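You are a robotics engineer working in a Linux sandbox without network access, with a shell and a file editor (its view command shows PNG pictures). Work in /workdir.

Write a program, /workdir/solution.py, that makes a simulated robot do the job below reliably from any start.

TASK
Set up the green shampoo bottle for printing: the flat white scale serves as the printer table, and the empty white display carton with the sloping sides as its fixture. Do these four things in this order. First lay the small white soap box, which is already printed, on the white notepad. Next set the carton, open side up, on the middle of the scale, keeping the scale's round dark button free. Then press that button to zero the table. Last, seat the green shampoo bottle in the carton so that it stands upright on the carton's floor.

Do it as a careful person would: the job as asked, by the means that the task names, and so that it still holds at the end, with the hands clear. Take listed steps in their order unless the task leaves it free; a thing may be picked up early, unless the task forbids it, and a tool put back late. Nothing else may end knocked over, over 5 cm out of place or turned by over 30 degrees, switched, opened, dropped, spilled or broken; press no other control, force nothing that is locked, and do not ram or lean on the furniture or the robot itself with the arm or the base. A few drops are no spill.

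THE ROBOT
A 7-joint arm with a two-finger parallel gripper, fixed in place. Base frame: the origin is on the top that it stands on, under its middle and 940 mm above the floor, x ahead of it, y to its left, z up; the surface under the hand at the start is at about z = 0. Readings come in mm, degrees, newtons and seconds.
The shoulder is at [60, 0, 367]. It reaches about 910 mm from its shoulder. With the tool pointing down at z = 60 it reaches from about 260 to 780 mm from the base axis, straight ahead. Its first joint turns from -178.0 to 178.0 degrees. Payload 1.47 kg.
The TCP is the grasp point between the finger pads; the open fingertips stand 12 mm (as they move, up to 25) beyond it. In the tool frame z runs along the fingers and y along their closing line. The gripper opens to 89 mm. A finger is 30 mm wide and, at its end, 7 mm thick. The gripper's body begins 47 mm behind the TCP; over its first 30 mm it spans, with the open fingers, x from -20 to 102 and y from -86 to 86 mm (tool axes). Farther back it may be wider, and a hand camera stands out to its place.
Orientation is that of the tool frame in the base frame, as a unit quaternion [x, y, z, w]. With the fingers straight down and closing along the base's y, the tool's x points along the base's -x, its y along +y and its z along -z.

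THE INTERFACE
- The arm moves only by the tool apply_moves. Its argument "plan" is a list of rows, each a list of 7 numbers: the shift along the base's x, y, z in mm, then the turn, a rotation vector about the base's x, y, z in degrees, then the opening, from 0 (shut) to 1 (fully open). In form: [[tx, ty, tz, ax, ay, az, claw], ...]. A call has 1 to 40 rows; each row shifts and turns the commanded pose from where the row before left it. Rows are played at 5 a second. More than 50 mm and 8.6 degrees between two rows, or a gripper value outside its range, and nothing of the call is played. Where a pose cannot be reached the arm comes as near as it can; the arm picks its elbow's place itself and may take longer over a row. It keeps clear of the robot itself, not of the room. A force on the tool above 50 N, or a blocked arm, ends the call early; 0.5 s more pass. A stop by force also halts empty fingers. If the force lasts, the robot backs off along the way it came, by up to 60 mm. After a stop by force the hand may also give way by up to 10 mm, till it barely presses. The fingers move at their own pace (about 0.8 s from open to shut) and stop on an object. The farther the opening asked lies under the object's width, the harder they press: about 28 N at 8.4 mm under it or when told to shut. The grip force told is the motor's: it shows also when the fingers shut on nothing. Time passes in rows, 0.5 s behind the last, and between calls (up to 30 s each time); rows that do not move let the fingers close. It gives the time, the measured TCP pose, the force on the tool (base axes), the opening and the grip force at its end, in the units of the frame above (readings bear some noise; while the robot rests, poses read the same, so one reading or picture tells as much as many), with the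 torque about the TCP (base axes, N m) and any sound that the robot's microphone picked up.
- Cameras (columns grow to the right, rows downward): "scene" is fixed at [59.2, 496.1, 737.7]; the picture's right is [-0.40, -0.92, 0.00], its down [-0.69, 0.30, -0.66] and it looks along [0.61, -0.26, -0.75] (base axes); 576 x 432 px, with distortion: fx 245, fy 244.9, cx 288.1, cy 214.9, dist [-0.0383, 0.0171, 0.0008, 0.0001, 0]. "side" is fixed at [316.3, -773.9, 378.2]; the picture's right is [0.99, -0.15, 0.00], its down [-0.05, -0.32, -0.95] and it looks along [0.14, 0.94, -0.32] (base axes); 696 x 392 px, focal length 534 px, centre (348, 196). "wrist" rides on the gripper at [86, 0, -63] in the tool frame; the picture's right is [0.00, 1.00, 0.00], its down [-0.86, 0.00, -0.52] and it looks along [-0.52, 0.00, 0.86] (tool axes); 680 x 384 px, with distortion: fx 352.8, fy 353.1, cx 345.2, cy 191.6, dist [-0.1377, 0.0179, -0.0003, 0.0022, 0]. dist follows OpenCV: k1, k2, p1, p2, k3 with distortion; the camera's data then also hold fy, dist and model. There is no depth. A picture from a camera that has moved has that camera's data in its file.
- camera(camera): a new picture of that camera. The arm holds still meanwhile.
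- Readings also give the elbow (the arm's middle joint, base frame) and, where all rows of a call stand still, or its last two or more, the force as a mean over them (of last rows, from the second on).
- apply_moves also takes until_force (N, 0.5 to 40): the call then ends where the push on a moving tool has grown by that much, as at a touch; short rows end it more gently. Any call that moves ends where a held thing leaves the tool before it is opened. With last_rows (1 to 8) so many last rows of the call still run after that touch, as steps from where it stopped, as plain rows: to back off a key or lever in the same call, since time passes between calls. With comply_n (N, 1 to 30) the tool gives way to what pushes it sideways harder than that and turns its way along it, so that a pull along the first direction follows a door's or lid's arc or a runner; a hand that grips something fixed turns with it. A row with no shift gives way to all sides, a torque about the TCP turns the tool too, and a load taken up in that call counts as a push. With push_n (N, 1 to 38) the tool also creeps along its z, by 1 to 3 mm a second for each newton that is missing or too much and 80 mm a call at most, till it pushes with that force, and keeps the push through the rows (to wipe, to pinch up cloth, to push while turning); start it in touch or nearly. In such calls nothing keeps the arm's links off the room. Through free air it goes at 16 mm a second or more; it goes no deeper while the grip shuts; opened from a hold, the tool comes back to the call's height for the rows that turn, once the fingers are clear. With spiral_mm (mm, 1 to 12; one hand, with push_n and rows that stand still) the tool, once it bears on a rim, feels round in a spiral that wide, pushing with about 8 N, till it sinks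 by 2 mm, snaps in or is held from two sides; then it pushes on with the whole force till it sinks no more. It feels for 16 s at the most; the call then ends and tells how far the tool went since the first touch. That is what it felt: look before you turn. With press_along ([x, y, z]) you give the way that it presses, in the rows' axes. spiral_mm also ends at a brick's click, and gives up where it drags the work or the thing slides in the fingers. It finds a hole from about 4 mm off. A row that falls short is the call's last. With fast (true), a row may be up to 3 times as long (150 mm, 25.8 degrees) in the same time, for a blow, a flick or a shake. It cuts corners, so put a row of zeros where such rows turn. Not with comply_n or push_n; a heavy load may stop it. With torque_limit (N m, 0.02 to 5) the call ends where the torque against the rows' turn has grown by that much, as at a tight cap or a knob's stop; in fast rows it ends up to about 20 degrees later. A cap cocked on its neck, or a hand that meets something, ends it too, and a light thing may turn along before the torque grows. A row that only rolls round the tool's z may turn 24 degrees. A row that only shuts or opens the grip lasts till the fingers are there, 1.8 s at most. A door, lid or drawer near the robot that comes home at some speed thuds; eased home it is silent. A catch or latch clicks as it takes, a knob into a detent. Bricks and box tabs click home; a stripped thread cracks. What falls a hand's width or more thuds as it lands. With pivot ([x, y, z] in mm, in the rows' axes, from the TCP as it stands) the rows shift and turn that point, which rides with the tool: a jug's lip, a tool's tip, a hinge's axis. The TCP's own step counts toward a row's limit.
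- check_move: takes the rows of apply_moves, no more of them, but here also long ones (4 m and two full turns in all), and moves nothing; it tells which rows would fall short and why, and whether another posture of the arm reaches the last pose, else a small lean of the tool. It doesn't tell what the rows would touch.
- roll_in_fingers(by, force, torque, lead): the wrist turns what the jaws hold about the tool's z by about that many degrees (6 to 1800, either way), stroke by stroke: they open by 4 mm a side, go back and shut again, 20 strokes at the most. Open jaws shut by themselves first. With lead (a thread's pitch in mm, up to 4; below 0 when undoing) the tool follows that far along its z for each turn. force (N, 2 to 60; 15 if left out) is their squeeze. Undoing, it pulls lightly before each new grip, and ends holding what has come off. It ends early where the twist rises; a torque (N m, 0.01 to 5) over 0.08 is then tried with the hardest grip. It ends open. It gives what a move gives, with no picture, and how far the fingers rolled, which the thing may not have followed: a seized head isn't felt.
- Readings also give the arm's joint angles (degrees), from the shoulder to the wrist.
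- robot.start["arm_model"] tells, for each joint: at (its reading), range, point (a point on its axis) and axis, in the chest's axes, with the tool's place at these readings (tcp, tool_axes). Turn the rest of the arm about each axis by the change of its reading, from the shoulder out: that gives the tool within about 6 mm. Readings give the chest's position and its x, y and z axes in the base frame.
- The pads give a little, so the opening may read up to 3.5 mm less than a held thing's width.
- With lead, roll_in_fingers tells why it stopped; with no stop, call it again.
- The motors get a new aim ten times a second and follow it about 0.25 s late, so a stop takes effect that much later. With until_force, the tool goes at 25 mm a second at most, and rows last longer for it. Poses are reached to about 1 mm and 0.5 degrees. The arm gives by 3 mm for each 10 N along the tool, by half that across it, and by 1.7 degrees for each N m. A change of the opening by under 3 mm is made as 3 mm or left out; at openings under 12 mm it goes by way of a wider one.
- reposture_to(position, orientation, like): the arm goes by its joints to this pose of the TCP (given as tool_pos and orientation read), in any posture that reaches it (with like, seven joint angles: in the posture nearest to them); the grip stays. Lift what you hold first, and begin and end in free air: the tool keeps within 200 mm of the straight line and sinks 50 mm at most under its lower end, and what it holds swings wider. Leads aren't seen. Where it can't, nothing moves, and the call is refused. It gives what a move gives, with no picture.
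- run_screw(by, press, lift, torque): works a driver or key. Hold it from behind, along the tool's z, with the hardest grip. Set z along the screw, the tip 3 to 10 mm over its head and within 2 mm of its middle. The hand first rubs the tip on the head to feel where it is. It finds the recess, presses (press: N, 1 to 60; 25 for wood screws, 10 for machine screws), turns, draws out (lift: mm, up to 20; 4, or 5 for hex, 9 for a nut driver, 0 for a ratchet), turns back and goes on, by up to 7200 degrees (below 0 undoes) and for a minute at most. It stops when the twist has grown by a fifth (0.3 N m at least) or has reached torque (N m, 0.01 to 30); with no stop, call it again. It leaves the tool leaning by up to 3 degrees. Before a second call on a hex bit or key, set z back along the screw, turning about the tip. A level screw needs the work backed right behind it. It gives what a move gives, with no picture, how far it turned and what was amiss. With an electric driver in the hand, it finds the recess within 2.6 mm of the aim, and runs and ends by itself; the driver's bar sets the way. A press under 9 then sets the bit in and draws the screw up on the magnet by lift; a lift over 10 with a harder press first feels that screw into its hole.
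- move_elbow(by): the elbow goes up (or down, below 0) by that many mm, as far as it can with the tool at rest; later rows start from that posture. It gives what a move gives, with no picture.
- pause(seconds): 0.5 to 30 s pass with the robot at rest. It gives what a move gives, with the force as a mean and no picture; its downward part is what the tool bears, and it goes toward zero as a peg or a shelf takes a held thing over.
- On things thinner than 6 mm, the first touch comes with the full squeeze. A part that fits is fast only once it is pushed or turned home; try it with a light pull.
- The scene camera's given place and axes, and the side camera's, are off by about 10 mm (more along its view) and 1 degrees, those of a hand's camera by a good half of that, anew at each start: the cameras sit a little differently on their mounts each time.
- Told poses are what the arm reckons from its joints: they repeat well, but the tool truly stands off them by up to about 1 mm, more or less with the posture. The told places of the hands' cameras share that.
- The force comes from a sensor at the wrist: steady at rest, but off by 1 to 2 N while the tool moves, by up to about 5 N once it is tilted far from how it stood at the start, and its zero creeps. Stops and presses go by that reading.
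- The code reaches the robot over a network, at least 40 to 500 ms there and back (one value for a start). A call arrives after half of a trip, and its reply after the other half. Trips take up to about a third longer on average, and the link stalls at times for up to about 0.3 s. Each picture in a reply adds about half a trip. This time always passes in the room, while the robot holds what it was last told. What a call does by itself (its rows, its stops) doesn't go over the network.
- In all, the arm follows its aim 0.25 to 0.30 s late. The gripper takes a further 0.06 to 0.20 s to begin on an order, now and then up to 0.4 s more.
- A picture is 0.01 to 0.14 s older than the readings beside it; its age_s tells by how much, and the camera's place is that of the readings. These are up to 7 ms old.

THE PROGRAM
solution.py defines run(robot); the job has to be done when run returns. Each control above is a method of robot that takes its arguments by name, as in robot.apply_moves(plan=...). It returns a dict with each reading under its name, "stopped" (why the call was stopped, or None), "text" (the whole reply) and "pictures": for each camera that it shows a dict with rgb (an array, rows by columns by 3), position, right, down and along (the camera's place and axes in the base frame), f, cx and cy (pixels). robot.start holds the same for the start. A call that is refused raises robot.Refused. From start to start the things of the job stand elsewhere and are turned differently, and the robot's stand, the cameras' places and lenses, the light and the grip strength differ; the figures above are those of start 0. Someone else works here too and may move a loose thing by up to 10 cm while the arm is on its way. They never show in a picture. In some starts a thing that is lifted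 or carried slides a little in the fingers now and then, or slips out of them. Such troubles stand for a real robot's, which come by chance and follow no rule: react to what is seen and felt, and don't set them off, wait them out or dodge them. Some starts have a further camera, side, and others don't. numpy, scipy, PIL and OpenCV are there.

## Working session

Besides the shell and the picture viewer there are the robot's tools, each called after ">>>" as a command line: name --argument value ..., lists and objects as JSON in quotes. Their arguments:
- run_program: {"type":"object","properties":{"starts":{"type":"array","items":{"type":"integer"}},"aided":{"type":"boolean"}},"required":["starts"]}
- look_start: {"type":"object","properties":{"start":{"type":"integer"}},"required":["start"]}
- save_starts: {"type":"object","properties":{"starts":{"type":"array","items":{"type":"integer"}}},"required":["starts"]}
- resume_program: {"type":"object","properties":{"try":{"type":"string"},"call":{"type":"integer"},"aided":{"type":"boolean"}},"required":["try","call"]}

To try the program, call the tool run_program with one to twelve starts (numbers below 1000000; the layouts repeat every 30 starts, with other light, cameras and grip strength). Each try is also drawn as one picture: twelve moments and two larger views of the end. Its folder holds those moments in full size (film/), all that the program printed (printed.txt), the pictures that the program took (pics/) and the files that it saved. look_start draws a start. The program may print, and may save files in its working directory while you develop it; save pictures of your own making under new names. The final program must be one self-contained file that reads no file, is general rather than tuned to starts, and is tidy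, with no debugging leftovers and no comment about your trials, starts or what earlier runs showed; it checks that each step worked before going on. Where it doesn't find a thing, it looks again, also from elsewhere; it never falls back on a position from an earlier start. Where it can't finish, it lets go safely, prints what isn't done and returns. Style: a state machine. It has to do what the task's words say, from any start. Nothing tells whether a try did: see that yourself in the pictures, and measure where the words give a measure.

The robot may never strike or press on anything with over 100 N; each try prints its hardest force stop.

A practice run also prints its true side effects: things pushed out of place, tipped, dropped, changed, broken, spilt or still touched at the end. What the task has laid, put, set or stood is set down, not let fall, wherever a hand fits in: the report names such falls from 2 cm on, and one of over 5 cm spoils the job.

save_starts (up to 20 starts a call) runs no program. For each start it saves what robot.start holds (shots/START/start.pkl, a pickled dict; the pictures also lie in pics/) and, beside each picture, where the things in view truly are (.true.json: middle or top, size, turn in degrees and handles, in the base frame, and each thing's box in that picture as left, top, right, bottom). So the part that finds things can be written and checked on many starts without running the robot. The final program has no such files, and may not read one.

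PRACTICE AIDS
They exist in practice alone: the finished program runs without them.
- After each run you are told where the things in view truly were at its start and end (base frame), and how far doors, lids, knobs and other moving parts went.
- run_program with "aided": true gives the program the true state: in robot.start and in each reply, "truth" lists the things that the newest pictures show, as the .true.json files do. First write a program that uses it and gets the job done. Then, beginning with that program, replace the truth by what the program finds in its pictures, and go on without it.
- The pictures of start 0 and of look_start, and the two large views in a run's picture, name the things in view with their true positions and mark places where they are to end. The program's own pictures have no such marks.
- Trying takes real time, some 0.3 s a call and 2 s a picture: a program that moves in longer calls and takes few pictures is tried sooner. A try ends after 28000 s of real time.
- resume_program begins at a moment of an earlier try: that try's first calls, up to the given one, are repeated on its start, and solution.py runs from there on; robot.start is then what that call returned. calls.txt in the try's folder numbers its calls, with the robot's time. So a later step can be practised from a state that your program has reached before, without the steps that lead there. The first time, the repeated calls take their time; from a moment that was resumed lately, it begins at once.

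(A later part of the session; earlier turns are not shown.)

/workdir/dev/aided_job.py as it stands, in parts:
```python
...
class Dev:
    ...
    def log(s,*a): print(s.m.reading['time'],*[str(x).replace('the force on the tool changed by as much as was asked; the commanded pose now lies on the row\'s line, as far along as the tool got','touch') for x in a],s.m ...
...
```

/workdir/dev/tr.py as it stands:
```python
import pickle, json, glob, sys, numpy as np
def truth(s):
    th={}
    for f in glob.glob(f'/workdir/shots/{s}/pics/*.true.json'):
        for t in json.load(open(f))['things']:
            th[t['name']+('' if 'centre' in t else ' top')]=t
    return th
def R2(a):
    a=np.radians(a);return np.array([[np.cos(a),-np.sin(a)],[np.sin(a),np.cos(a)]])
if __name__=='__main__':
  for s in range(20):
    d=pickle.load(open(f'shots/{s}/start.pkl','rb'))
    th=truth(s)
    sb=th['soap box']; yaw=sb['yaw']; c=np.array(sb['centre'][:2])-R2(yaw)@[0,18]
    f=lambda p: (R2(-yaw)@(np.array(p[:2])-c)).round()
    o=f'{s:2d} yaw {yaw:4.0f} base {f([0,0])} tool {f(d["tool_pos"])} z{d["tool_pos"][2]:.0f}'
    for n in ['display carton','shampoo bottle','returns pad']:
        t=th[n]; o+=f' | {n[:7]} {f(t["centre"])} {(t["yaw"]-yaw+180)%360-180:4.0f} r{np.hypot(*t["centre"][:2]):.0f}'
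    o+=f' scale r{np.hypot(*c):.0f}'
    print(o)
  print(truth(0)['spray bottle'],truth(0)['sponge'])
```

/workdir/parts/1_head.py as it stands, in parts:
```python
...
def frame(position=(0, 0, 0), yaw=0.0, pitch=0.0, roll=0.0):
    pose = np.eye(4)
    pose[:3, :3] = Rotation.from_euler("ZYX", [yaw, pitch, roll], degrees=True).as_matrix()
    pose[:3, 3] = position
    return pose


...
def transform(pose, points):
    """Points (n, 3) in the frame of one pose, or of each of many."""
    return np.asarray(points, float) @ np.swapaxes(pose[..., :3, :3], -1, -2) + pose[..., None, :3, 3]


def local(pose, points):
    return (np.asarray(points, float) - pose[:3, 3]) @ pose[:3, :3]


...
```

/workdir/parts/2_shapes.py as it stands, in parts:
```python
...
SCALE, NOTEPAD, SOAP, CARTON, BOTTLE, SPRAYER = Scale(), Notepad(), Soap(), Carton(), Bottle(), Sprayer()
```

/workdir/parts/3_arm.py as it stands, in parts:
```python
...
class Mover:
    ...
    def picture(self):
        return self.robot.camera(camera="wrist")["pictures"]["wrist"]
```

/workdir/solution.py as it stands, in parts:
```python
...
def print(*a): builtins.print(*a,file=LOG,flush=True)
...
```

View /workdir/dev/m2.png

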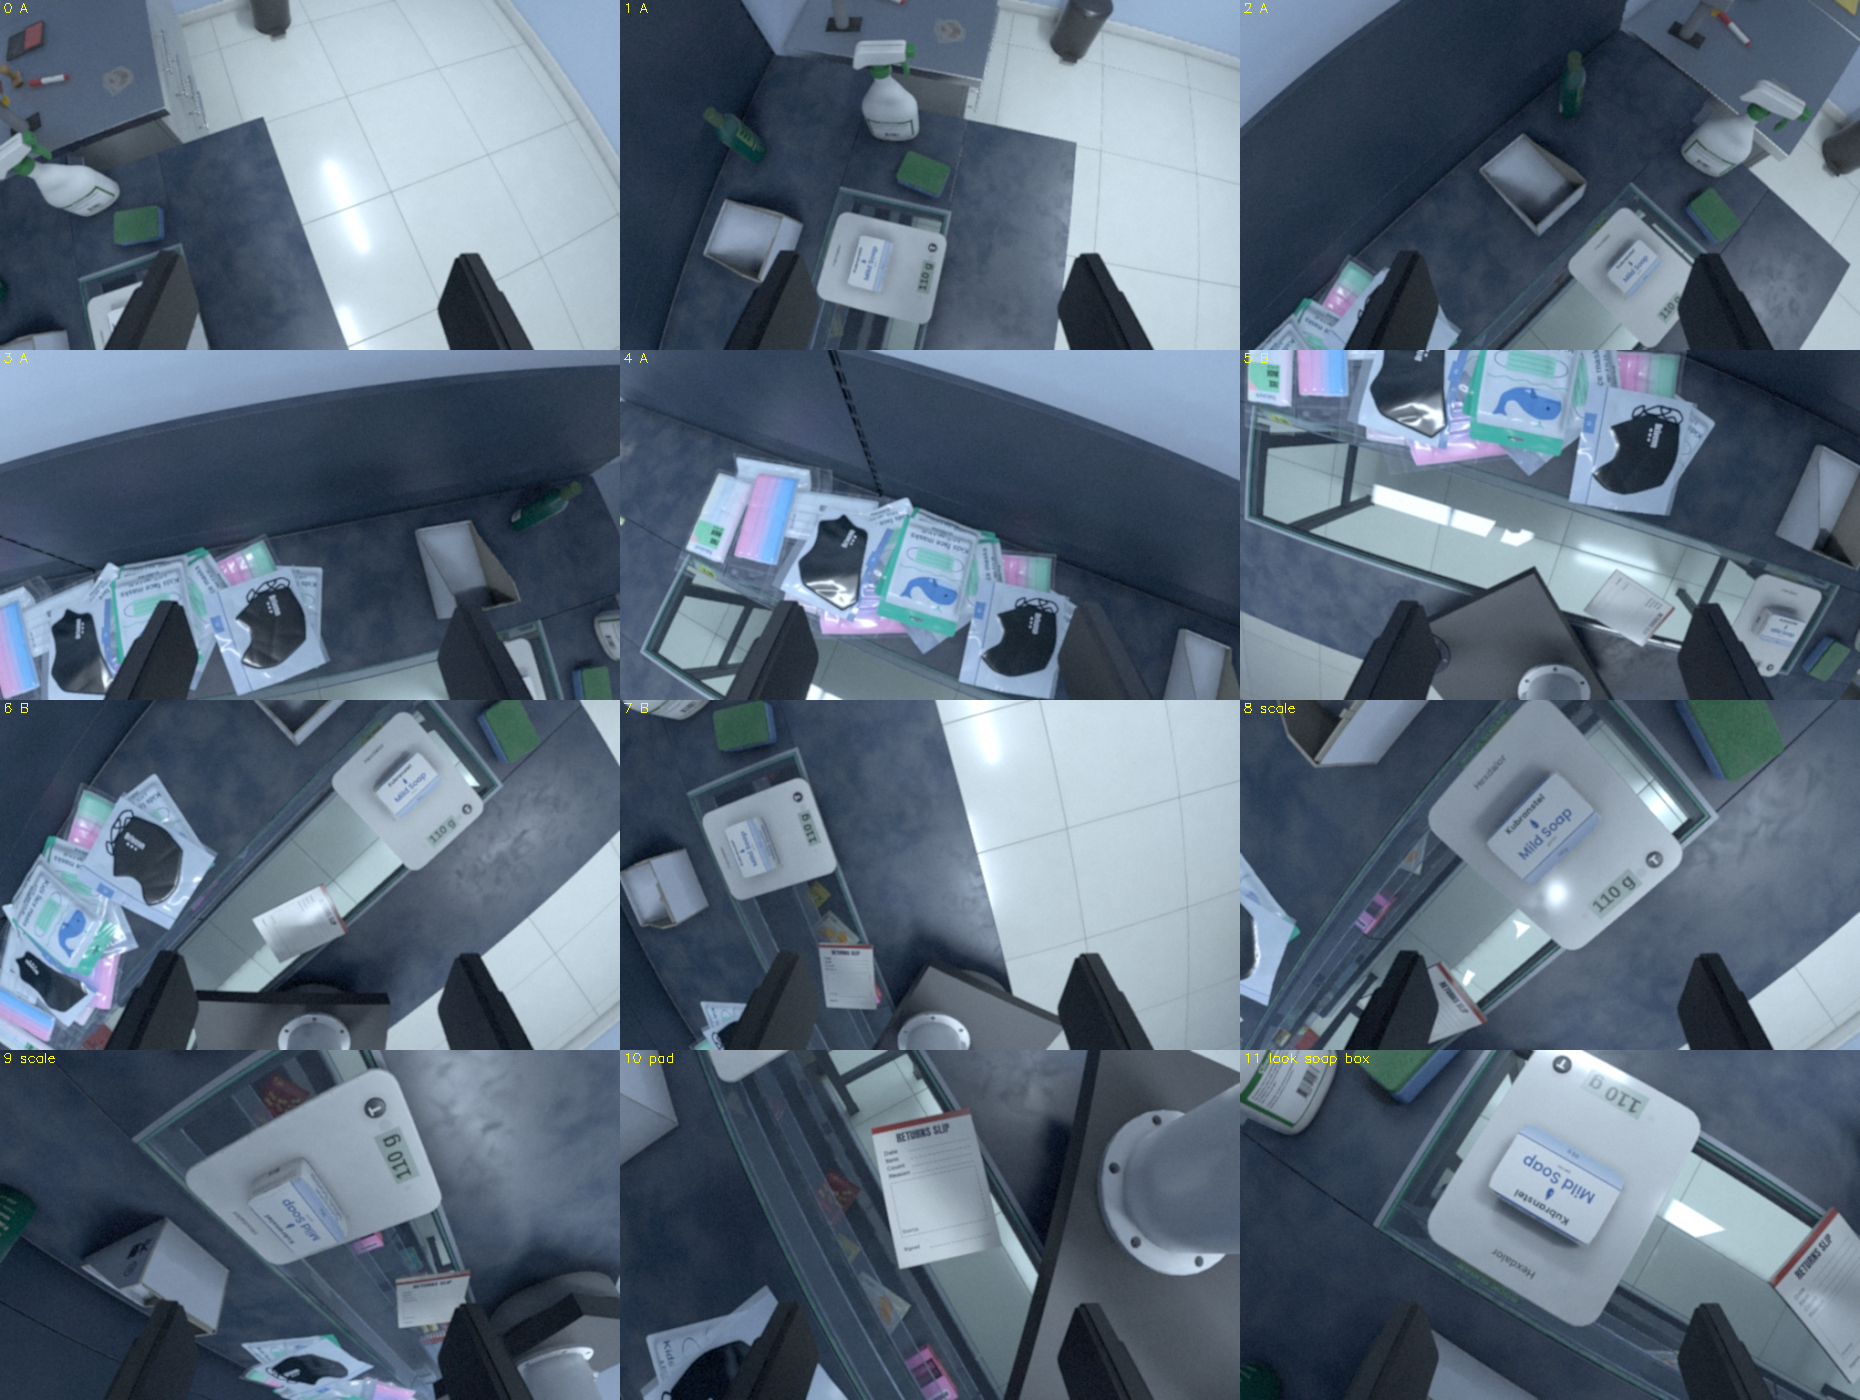

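View /workdir/dev/m1.png

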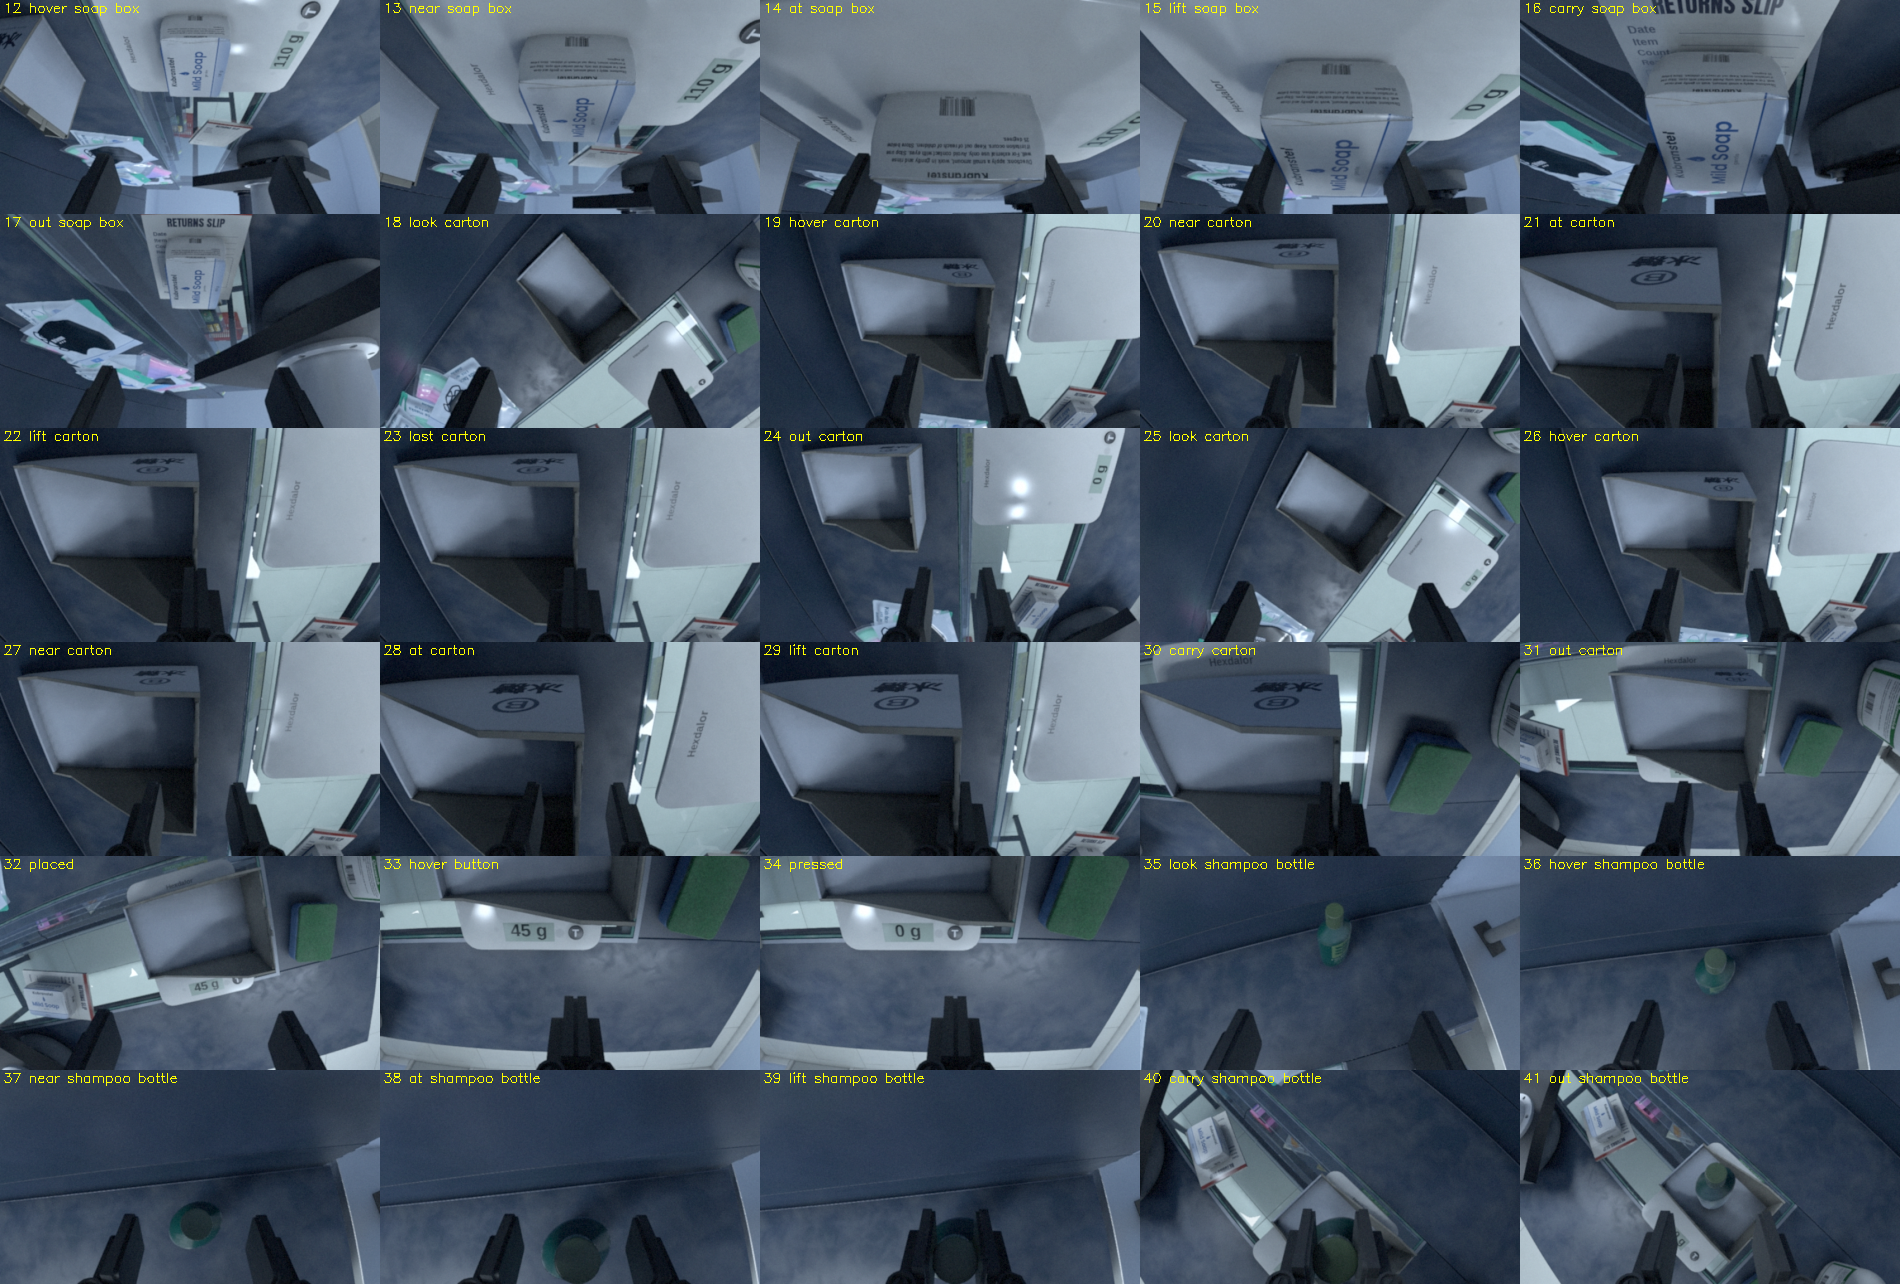

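```bash
cd /workdir; python -c "
import pickle,sys,numpy as np
sys.path.insert(0,'dev')
from tr import *
sh=pickle.load(open('runs/006_start1/shots.pkl','rb'))
print({k:(v if k!='rgb' else v.shape) for k,v in sh[3]['pic'].items()})
print(sh[33]['read'])
for t in sh[6]['truth']: print(t)
for s in range(20):
    d=pickle.load(open(f'shots/{s}/start.pkl','rb')); p=d['pictures']['wrist']
    print(s,p['rgb'].shape,p['f'],p['cx'],p['cy'],p.get('dist'),p['rgb'].reshape(-1,3).mean(0).round(), list(d['pictures']))
print(truth(0)['sponge'],truth(0)['spray bottle'])
" | cut -c1-900
```

```text
{'position': array([402.2, 220.3, 638. ]), 'right': array([ 0.5454, -0.8382,  0.0025]), 'down': array([-0.792 , -0.5164, -0.3259]), 'along': array([ 0.2745,  0.1757, -0.9454]), 'f': 352.8, 'cx': 345.2, 'cy': 191.6, 'fy': 353.1, 'dist': array([-0.1377,  0.0179, -0.0003,  0.0022,  0.    ]), 'model': 'radial', 'age_s': 0.118, 'rgb': (384, 680, 3)}
{'stopped': None, 'text': "time: 149.7\ntool_pos: [458.0, -254.2, 170.2]\norientation: [0.924, 0.384, -0.001, 0.0]\nwrist_force: [-0.8, 0.6, 0.3]\nft_torque: [-0.09, -0.11, 0.0]\nopening: 0.0\ngripper_force: 22.5\njoint angles: [-34.8, 14.3, 2.2, 127.4, -1.0, 38.3, -76.9]\nelbow: [163.0, -69.0, 638.2]\njoints allow a turn about the tool's z of: [290.0, -140.0]\nchest position: [0.1, 0.1, 367.0]\nchest axes: [[1.0, 0.0, 0.0], [0.0, 1.0, 0.0], [0.0, 0.0, 1.0]]", 'time': 149.7, 'tool_pos': [458.0, -254.2, 170.2], 'orientation': [0.924, 0.384, -0.001, 0.0], 'wrist_force': [-0.8, 0.6, 0.3], 'ft_torque': [-0.09, -0.11, 0.0], 'opening': 0.0, 'gripper_force': 22.5, 'joint angles': [-34.8, 14.3, 2.2, 127.4, -1.0, 38.3, -76.9], 'elbow': [163.0, -69.0, 638.2], "joints allow a turn about the tool's z of": [290.0, -140.0], 'chest position': [0.1, 0.1, 367.0], 'chest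 axes': [[1.0, 0.0, 0.0], [0.0, 1.0
{'name': 'soap box', 'centre': [494.0, -143.0, 35.0], 'size': [92.0, 62.0, 34.0], 'yaw': -45.0, 'tilt': 0, 'foot_top_z': [18.0, 52.0]}
{'name': 'returns pad', 'centre': [240.0, 27.0, 3.0], 'size': [105.0, 148.0, 6.0], 'yaw': -152.0, 'tilt': 0, 'foot_top_z': [0.0, 6.0]}
{'name': 'display carton', 'centre': [664.0, 50.0, 48.0], 'size': [122.0, 182.0, 95.0], 'yaw': 133.0, 'tilt': 0, 'foot_top_z': [0.0, 95.0]}
{'name': 'kitchen scale pan', 'top': [494.0, -143.0, 18.0], 'size': [146.0, 140.0], 'yaw': -45.0}
{'name': 'kitchen scale tare button', 'centre': [459.0, -255.0, 19.0], 'handles': [[459.0, -255.0, 21.0]], 'moves': 'slides', 'axis': [0.0, 0.0, -1.0], 'now': -0.0, 'shut_open': [0.0, 2.0]}
{'name': 'shampoo bottle', 'centre': [842.0, -33.0, 91.0], 'size': [58.0, 45.0, 182.0], 'yaw': -22.0, 'tilt': 0, 'foot_top_z': [0.0, 182.0]}
{'name': 'display carton', 'top': [664.0, 50.0, 3.0], 'size': [116.0, 176.0], 'yaw': 133.0}
0 (384, 680, 3) 352.8 345.2 191.6 [-0.1377  0.0179 -0.0003  0.0022  0.    ] [50. 58. 69.] ['scene', 'wrist', 'side']
1 (384, 680, 3) 352.8 345.2 191.6 [-0.1377  0.0179 -0.0003  0.0022  0.    ] [54. 68. 84.] ['scene', 'wrist', 'side']
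2 (384, 680, 3) 352.8 345.2 191.6 [-0.1377  0.0179 -0.0003  0.0022  0.    ] [56. 65. 79.] ['scene', 'wrist', 'side']
3 (384, 680, 3) 352.8 345.2 191.6 [-0.1377  0.0179 -0.0003  0.0022  0.    ] [60. 64. 75.] ['scene', 'wrist', 'side']
4 (384, 680, 3) 352.8 345.2 191.6 [-0.1377  0.0179 -0.0003  0.0022  0.    ] [58. 70. 84.] ['scene', 'wrist', 'side']
5 (384, 680, 3) 352.8 345.2 191.6 [-0.1377  0.0179 -0.0003  0.0022  0.    ] [50. 63. 79.] ['scene', 'wrist', 'side']
6 (384, 680, 3) 352.8 345.2 191.6 [-0.1377  0.0179 -0.0003  0.0022  0.    ] [50. 63. 78.] ['scene', 'wrist', 'side']
7 (384, 680, 3) 352.8 345.2 191.6 [-0.1377  0.0179 -0.0003  0.0022  0.    ] [61. 71. 85.] ['scene', 'wrist', 'side']
8 (384, 680, 3) 352.8 345.2 191.6 [-0.1377  0.0179 -0.0003  0.0022  0.    ] [100. 114. 130.] ['scene', 'wrist', 'side']
9 (384, 680, 3) 352.8 345.2 191.6 [-0.1377  0.0179 -0.0003  0.0022  0.    ] [50. 60. 72.] ['scene', 'wrist', 'side']
10 (384, 680, 3) 352.8 345.2 191.6 [-0.1377  0.0179 -0.0003  0.0022  0.    ] [49. 59. 70.] ['scene', 'wrist', 'side']
11 (384, 680, 3) 352.8 345.2 191.6 [-0.1377  0.0179 -0.0003  0.0022  0.    ] [72. 82. 92.] ['scene', 'wrist', 'side']
12 (384, 680, 3) 352.8 345.2 191.6 [-0.1377  0.0179 -0.0003  0.0022  0.    ] [72. 83. 95.] ['scene', 'wrist', 'side']
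13 (384, 680, 3) 352.8 345.2 191.6 [-0.1377  0.0179 -0.0003  0.0022  0.    ] [50. 58. 67.] ['scene', 'wrist', 'side']
14 (384, 680, 3) 352.8 345.2 191.6 [-0.1377  0.0179 -0.0003  0.0022  0.    ] [57. 66. 74.] ['scene', 'wrist', 'side']
15 (384, 680, 3) 352.8 345.2 191.6 [-0.1377  0.0179 -0.0003  0.0022  0.    ] [52. 66. 86.] ['scene', 'wrist', 'side']
16 (384, 680, 3) 352.8 345.2 191.6 [-0.1377  0.0179 -0.0003  0.0022  0.    ] [44. 54. 65.] ['scene', 'wrist', 'side']
17 (384, 680, 3) 352.8 345.2 191.6 [-0.1377  0.0179 -0.0003  0.0022  0.    ] [63. 73. 85.] ['scene', 'wrist', 'side']
18 (384, 680, 3) 352.8 345.2 191.6 [-0.1377  0.0179 -0.0003  0.0022  0.    ] [51. 61. 73.] ['scene', 'wrist', 'side']
19 (384, 680, 3) 352.8 345.2 191.6 [-0.1377  0.0179 -0.0003  0.0022  0.    ] [47. 58. 72.] ['scene', 'wrist', 'side']
{'name': 'sponge', 'centre': [629.0, -354.0, 16.0], 'corners': [[649.0, -303.0, 3.0], [575.0, -355.0, 3.0], [610.0, -404.0, 17.0], [683.0, -352.0, 29.0]], 'top_z': 32.0, 'box': [399, 166, 425, 184]} {'name': 'spray bottle', 'centre': [757.0, -361.0, 135.0], 'size': [111.0, 58.0, 270.0], 'yaw': 55.0, 'tilt': 0, 'foot_top_z': [0.0, 270.0], 'box': [383, 107, 429, 165]}
```

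```bash
cd /workdir; cat > dev/v1.py <<'EOF'
import sys,pickle,time,glob
exec(open('/workdir/parts/1_head.py').read()+open('/workdir/parts/2_shapes.py').read()+open('/workdir/parts/3_arm.py').read())
TRUE={'kitchen scale':SCALE,'returns pad':NOTEPAD,'soap box':SOAP,'display carton':CARTON,'shampoo bottle':BOTTLE,'spray bottle':SPRAYER}
def camera_pose(picture):
    pose = frame(picture["position"])
    pose[:3, :3] = Rotation.from_matrix(np.transpose([picture[axis] for axis in ("right", "down", "along")])).as_matrix()
    return pose
def proj(p,P):
    c=camera_pose(p); q=local(c,P); x=q[:,0]/q[:,2]; y=q[:,1]/q[:,2]; r=x*x+y*y; k1,k2,p1,p2,k3=p['dist']; g=1+r*(k1+r*k2)
    return np.c_[(x*g+2*p1*x*y+p2*(r+2*x*x))*p['f']+p['cx'],(y*g+p1*(r+2*y*y)+2*p2*x*y)*p['fy']+p['cy']]
# crops of the bottle and carton at larger size
items=[]
for run in ['005_start0','006_start1','006_start3','006_start5','006_start6','006_start10']:
    sh=pickle.load(open(f'/workdir/runs/{run}/shots.pkl','rb'))
    for tag in ('look shampoo bottle','hover shampoo bottle','look carton','final'):
        s=[x for x in sh if x['tag']==tag]
        if not s: items.append(np.zeros((300,300,3),np.uint8)); continue
        s=s[0]; name='carton' if 'carton' in tag else 'shampoo bottle'; c=s['known'][name]['centre']; u=proj(s['pic'],np.array([c]))[0]
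        w=130 if tag in('look carton','final') else 85
        im=cv2.getRectSubPix(s['pic']['rgb'],(2*w,2*w),(float(u[0]),float(u[1])))
        im=cv2.resize(im,(300,300),interpolation=cv2.INTER_CUBIC)
        items.append(np.clip(255*(im/255.*1.8)**.8,0,255).astype(np.uint8)[...,::-1])
cv2.imwrite('/workdir/dev/m1.png',np.hstack([np.vstack(items[i*4:i*4+4]) for i in range(6)]))
EOF
python dev/v1.py
```

```text
(no output)
```

View /workdir/dev/m1.png

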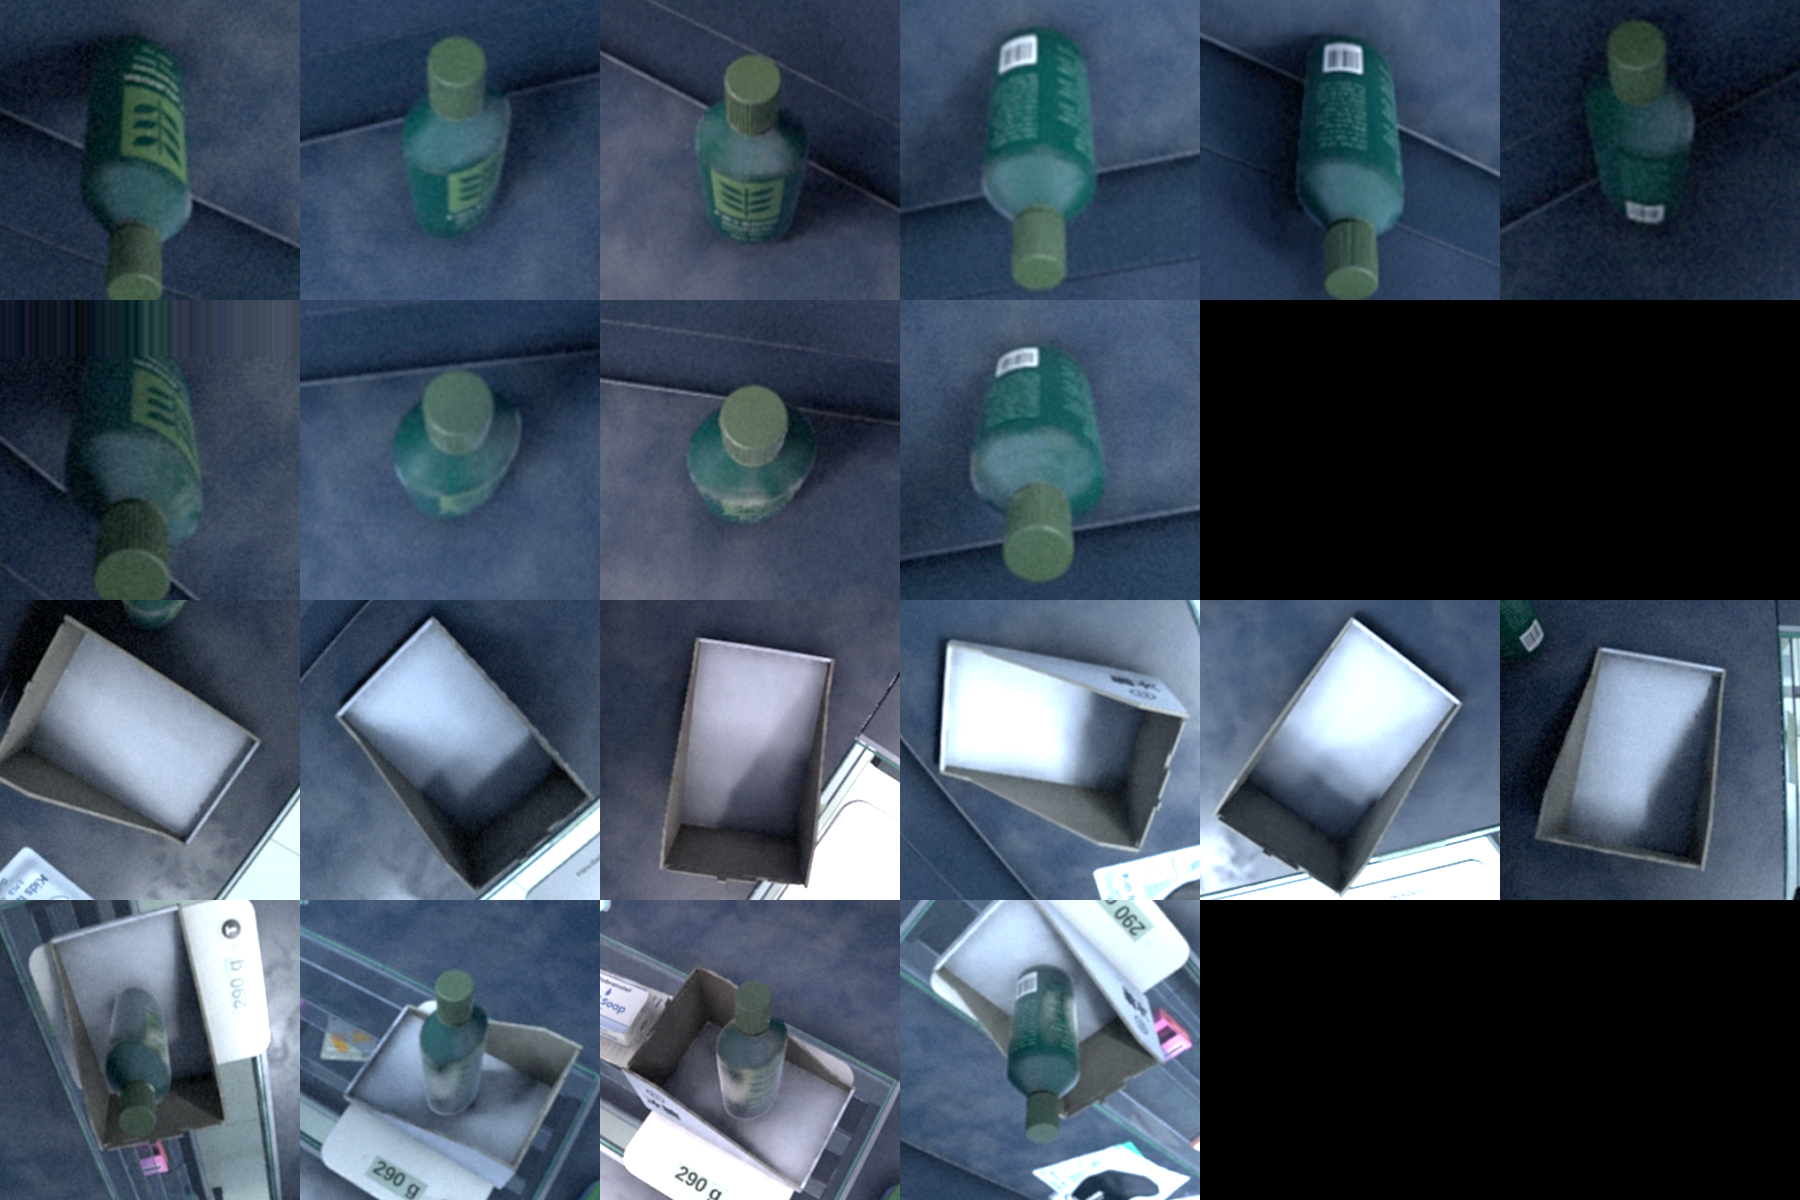

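```bash
cd /workdir; cat > dev/v2.py <<'EOF'
import sys,pickle,time,glob
exec(open('/workdir/dev/v1.py').read().split('# crops')[0])
# colour statistics from truth (uncalibrated, close views only)
def samp(p,P):
    u=proj(p,P); ok=(u[:,0]>3)&(u[:,0]<676)&(u[:,1]>3)&(u[:,1]<270)
    im=cv2.GaussianBlur(p['rgb'].astype(np.float32),(0,0),1.2)
    u=u[ok].round().astype(int); return im[u[:,1],u[:,0]]
def chrom(c):
    l=np.log(c+8); return np.stack([l[...,1]-(l[...,0]+l[...,2])/2, l[...,0]-l[...,2], c.mean(-1)],-1)
def pose(t): return frame((*t['centre'][:2],t['foot_top_z'][0]),t['yaw'])
def g(x0,x1,y0,y1,z0,z1,n=7): return np.array([(x,y,z) for x in np.linspace(x0,x1,n) for y in np.linspace(y0,y1,n) for z in np.linspace(z0,z1,n if z1>z0 else 1)])
np.set_printoptions(precision=2,suppress=True,linewidth=200)
for run in ['005_start0','006_start1','006_start3','006_start5','006_start6','006_start10']:
    sh=pickle.load(open(f'/workdir/runs/{run}/shots.pkl','rb')); print(run)
    for i in (1,2,6):
        c=chrom(cv2.GaussianBlur(sh[i]['pic']['rgb'].astype(np.float32),(0,0),1.5)[:280]).reshape(-1,3); b=c[c[:,2]>np.percentile(c[:,2],85)]
        print('  view',i,'median',np.median(c,0),'bright',np.median(b,0))
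    for tag,name,what,P in [('scale','kitchen scale','scale',g(-70,70,70,100,18,18)),('look soap box','soap box','soapwhite',g(-40,-30,10,25,34,34)),('look soap box','soap box','band',g(-40,40,-27,-21,34,34)),('look soap box','soap box','text',g(-30,30,-6,3,34,34)),
        ('pad','returns pad','red',g(-45,45,62,76,6,6)),('look carton','carton','floor',g(-40,40,-70,0,3,3)),('look shampoo bottle','shampoo bottle','cap',g(-4,4,-4,4,165,175)),('look shampoo bottle','shampoo bottle','body',g(-12,12,-12,12,20,110)),('look shampoo bottle','shampoo bottle','around',g(-90,90,-90,-60,0,0)),('final','shampoo bottle','body in',g(-12,12,-12,12,20,110))]:
        s=[x for x in sh if x['tag']==tag]
        if not s: continue
        s=s[0]; k=s['known']; t=k.get(name) or k.get({'kitchen scale':'scale','returns pad':'notepad'}.get(name))
        c=chrom(samp(s['pic'],transform(pose(t),P)))
        if len(c): print(f'  {what:10s} g',np.percentile(c[:,0],[10,50,90]),' r-b',np.percentile(c[:,1],[10,50,90]),' grey',np.median(c[:,2]).round())
EOF
python dev/v2.py
```

```text
005_start0
  view 1 median [-0.01 -0.32 51.17] bright [  0.02  -0.08 164.18]
  view 2 median [-0.02 -0.45 29.84] bright [  0.    -0.15 117.43]
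  view 6 median [-0.01 -0.3  62.04] bright [  0.02  -0.1  151.34]
  scale      g [-0.01 -0.    0.01]  r-b [-0.21 -0.16 -0.15]  grey 82.0
  soapwhite  g [-0.01 -0.    0.  ]  r-b [-0.17 -0.17 -0.16]  grey 111.0
  band       g [-0.02 -0.01  0.01]  r-b [-0.38 -0.19 -0.13]  grey 107.0
  text       g [-0.03 -0.    0.  ]  r-b [-0.37 -0.16 -0.15]  grey 121.0
  red        g [-0.02  0.    0.02]  r-b [-0.21 -0.11 -0.03]  grey 114.0
  floor      g [-0.02 -0.02 -0.01]  r-b [-0.24 -0.24 -0.23]  grey 104.0
  cap        g [0.18 0.2  0.21]  r-b [-0.14 -0.09 -0.07]  grey 31.0
  body       g [0.23 0.34 0.4 ]  r-b [-0.6  -0.3  -0.09]  grey 28.0
  around     g [-0.04 -0.03 -0.01]  r-b [-0.54 -0.44 -0.38]  grey 32.0
  body in    g [0.04 0.1  0.14]  r-b [-0.48 -0.29 -0.13]  grey 40.0
006_start1
  view 1 median [-0.   -0.43 68.38] bright [  0.03  -0.19 200.26]
  view 2 median [-0.01 -0.56 32.36] bright [  0.01  -0.26 125.58]
  view 6 median [-0.01 -0.42 73.52] bright [  0.02  -0.21 184.87]
  scale      g [-0.    0.    0.01]  r-b [-0.27 -0.26 -0.26]  grey 115.0
  soapwhite  g [0.   0.01 0.01]  r-b [-0.23 -0.23 -0.23]  grey 167.0
  band       g [-0.01 -0.01 -0.01]  r-b [-0.44 -0.4  -0.37]  grey 162.0
  text       g [-0.03 -0.02  0.  ]  r-b [-0.49 -0.38 -0.24]  grey 147.0
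  red        g [-0.31 -0.06  0.01]  r-b [-0.24 -0.08  0.43]  grey 82.0
  floor      g [-0.02 -0.01 -0.01]  r-b [-0.36 -0.34 -0.34]  grey 107.0
  cap        g [0.21 0.27 0.29]  r-b [-0.19 -0.17 -0.15]  grey 38.0
  body       g [0.17 0.27 0.5 ]  r-b [-1.11 -0.63 -0.29]  grey 42.0
  around     g [-0.04 -0.02 -0.01]  r-b [-0.65 -0.6  -0.52]  grey 38.0
  body in    g [0.03 0.09 0.22]  r-b [-0.7  -0.43 -0.25]  grey 37.0
006_start3
  view 1 median [-0.07 -0.29 45.86] bright [ -0.02   0.01 201.51]
  view 2 median [-0.05 -0.15 91.98] bright [ -0.02   0.02 225.84]
  view 6 median [-0.05 -0.15 92.46] bright [ -0.02   0.02 212.9 ]
  scale      g [-0.05 -0.04 -0.04]  r-b [-0.07 -0.06 -0.05]  grey 117.0
  soapwhite  g [-0.06 -0.04 -0.04]  r-b [-0.16 -0.07 -0.07]  grey 134.0
  band       g [-0.07 -0.05 -0.04]  r-b [-0.23 -0.09 -0.05]  grey 153.0
  text       g [-0.06 -0.04 -0.04]  r-b [-0.14 -0.06 -0.05]  grey 146.0
  red        g [-0.39 -0.08 -0.03]  r-b [-0.14  0.01  0.72]  grey 86.0
  floor      g [-0.07 -0.06 -0.06]  r-b [-0.17 -0.16 -0.15]  grey 100.0
  cap        g [0.22 0.23 0.24]  r-b [0.05 0.06 0.07]  grey 38.0
  body       g [0.07 0.15 0.26]  r-b [-0.43 -0.33 -0.11]  grey 38.0
  around     g [-0.08 -0.07 -0.05]  r-b [-0.46 -0.35 -0.24]  grey 39.0
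  body in    g [0.   0.03 0.07]  r-b [-0.36 -0.22 -0.04]  grey 40.0
006_start5
  view 1 median [-0.01 -0.48 48.56] bright [ -0.01  -0.36 174.12]
  view 2 median [-0.01 -0.49 57.72] bright [ -0.01  -0.35 199.45]
  view 6 median [  0.01  -0.32 135.19] bright [  0.03  -0.15 234.93]
  scale      g [0.01 0.01 0.02]  r-b [-0.19 -0.17 -0.16]  grey 162.0
  soapwhite  g [-0.    0.01  0.01]  r-b [-0.23 -0.21 -0.2 ]  grey 163.0
  band       g [-0.01 -0.01 -0.  ]  r-b [-0.39 -0.36 -0.33]  grey 150.0
  text       g [-0.03 -0.01  0.01]  r-b [-0.46 -0.26 -0.2 ]  grey 157.0
  red        g [-0.34 -0.07  0.02]  r-b [-0.21  0.09  0.6 ]  grey 116.0
  floor      g [-0.01 -0.    0.  ]  r-b [-0.27 -0.26 -0.25]  grey 164.0
  cap        g [0.21 0.23 0.28]  r-b [-0.14 -0.12 -0.11]  grey 48.0
  body       g [0.23 0.49 0.69]  r-b [-1.34 -0.94 -0.58]  grey 34.0
  around     g [-0.02 -0.    0.46]  r-b [-1.02 -0.61 -0.53]  grey 27.0
  body in    g [0.12 0.2  0.39]  r-b [-0.89 -0.52 -0.32]  grey 37.0
006_start6
  view 1 median [-0.02 -0.53 39.65] bright [ -0.02  -0.4  156.74]
  view 2 median [-0.02 -0.47 44.81] bright [  0.    -0.23 151.66]
  view 6 median [-0.01 -0.35 72.5 ] bright [  0.02  -0.14 220.29]
  scale      g [0. 0. 0.]  r-b [-0.19 -0.18 -0.18]  grey 196.0
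  soapwhite  g [0.01 0.01 0.01]  r-b [-0.19 -0.18 -0.18]  grey 212.0
  band       g [-0.02 -0.02 -0.01]  r-b [-0.41 -0.38 -0.34]  grey 178.0
  text       g [-0.04 -0.03 -0.  ]  r-b [-0.56 -0.38 -0.22]  grey 167.0
  red        g [-0.26 -0.05  0.01]  r-b [-0.14 -0.04  0.4 ]  grey 183.0
  floor      g [-0.02 -0.01 -0.01]  r-b [-0.31 -0.29 -0.29]  grey 150.0
  cap        g [0.18 0.21 0.22]  r-b [-0.29 -0.25 -0.18]  grey 27.0
  body       g [0.18 0.4  0.54]  r-b [-1.16 -0.91 -0.62]  grey 26.0
  around     g [-0.05  0.02  0.33]  r-b [-0.88 -0.75 -0.59]  grey 20.0
006_start10
  view 1 median [-0.01 -0.49 36.18] bright [  0.01  -0.2  130.58]
  view 2 median [ 0.   -0.37 61.43] bright [  0.03  -0.14 187.72]
  view 6 median [-0.   -0.35 71.74] bright [  0.03  -0.14 162.46]
  scale      g [0.   0.01 0.01]  r-b [-0.18 -0.17 -0.16]  grey 130.0
  soapwhite  g [-0.01  0.    0.01]  r-b [-0.25 -0.24 -0.22]  grey 104.0
  band       g [-0.02 -0.    0.01]  r-b [-0.46 -0.27 -0.2 ]  grey 88.0
  text       g [-0.04 -0.    0.  ]  r-b [-0.49 -0.25 -0.23]  grey 102.0
  red        g [-0.27  0.    0.01]  r-b [-0.28 -0.16  0.4 ]  grey 84.0
  floor      g [-0.02 -0.01 -0.01]  r-b [-0.4  -0.31 -0.3 ]  grey 102.0
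  cap        g [0.21 0.25 0.28]  r-b [-0.2  -0.15 -0.11]  grey 23.0
  body       g [0.13 0.35 0.42]  r-b [-0.88 -0.8  -0.55]  grey 16.0
  around     g [-0.07 -0.01  0.27]  r-b [-0.63 -0.53 -0.12]  grey 15.0
```

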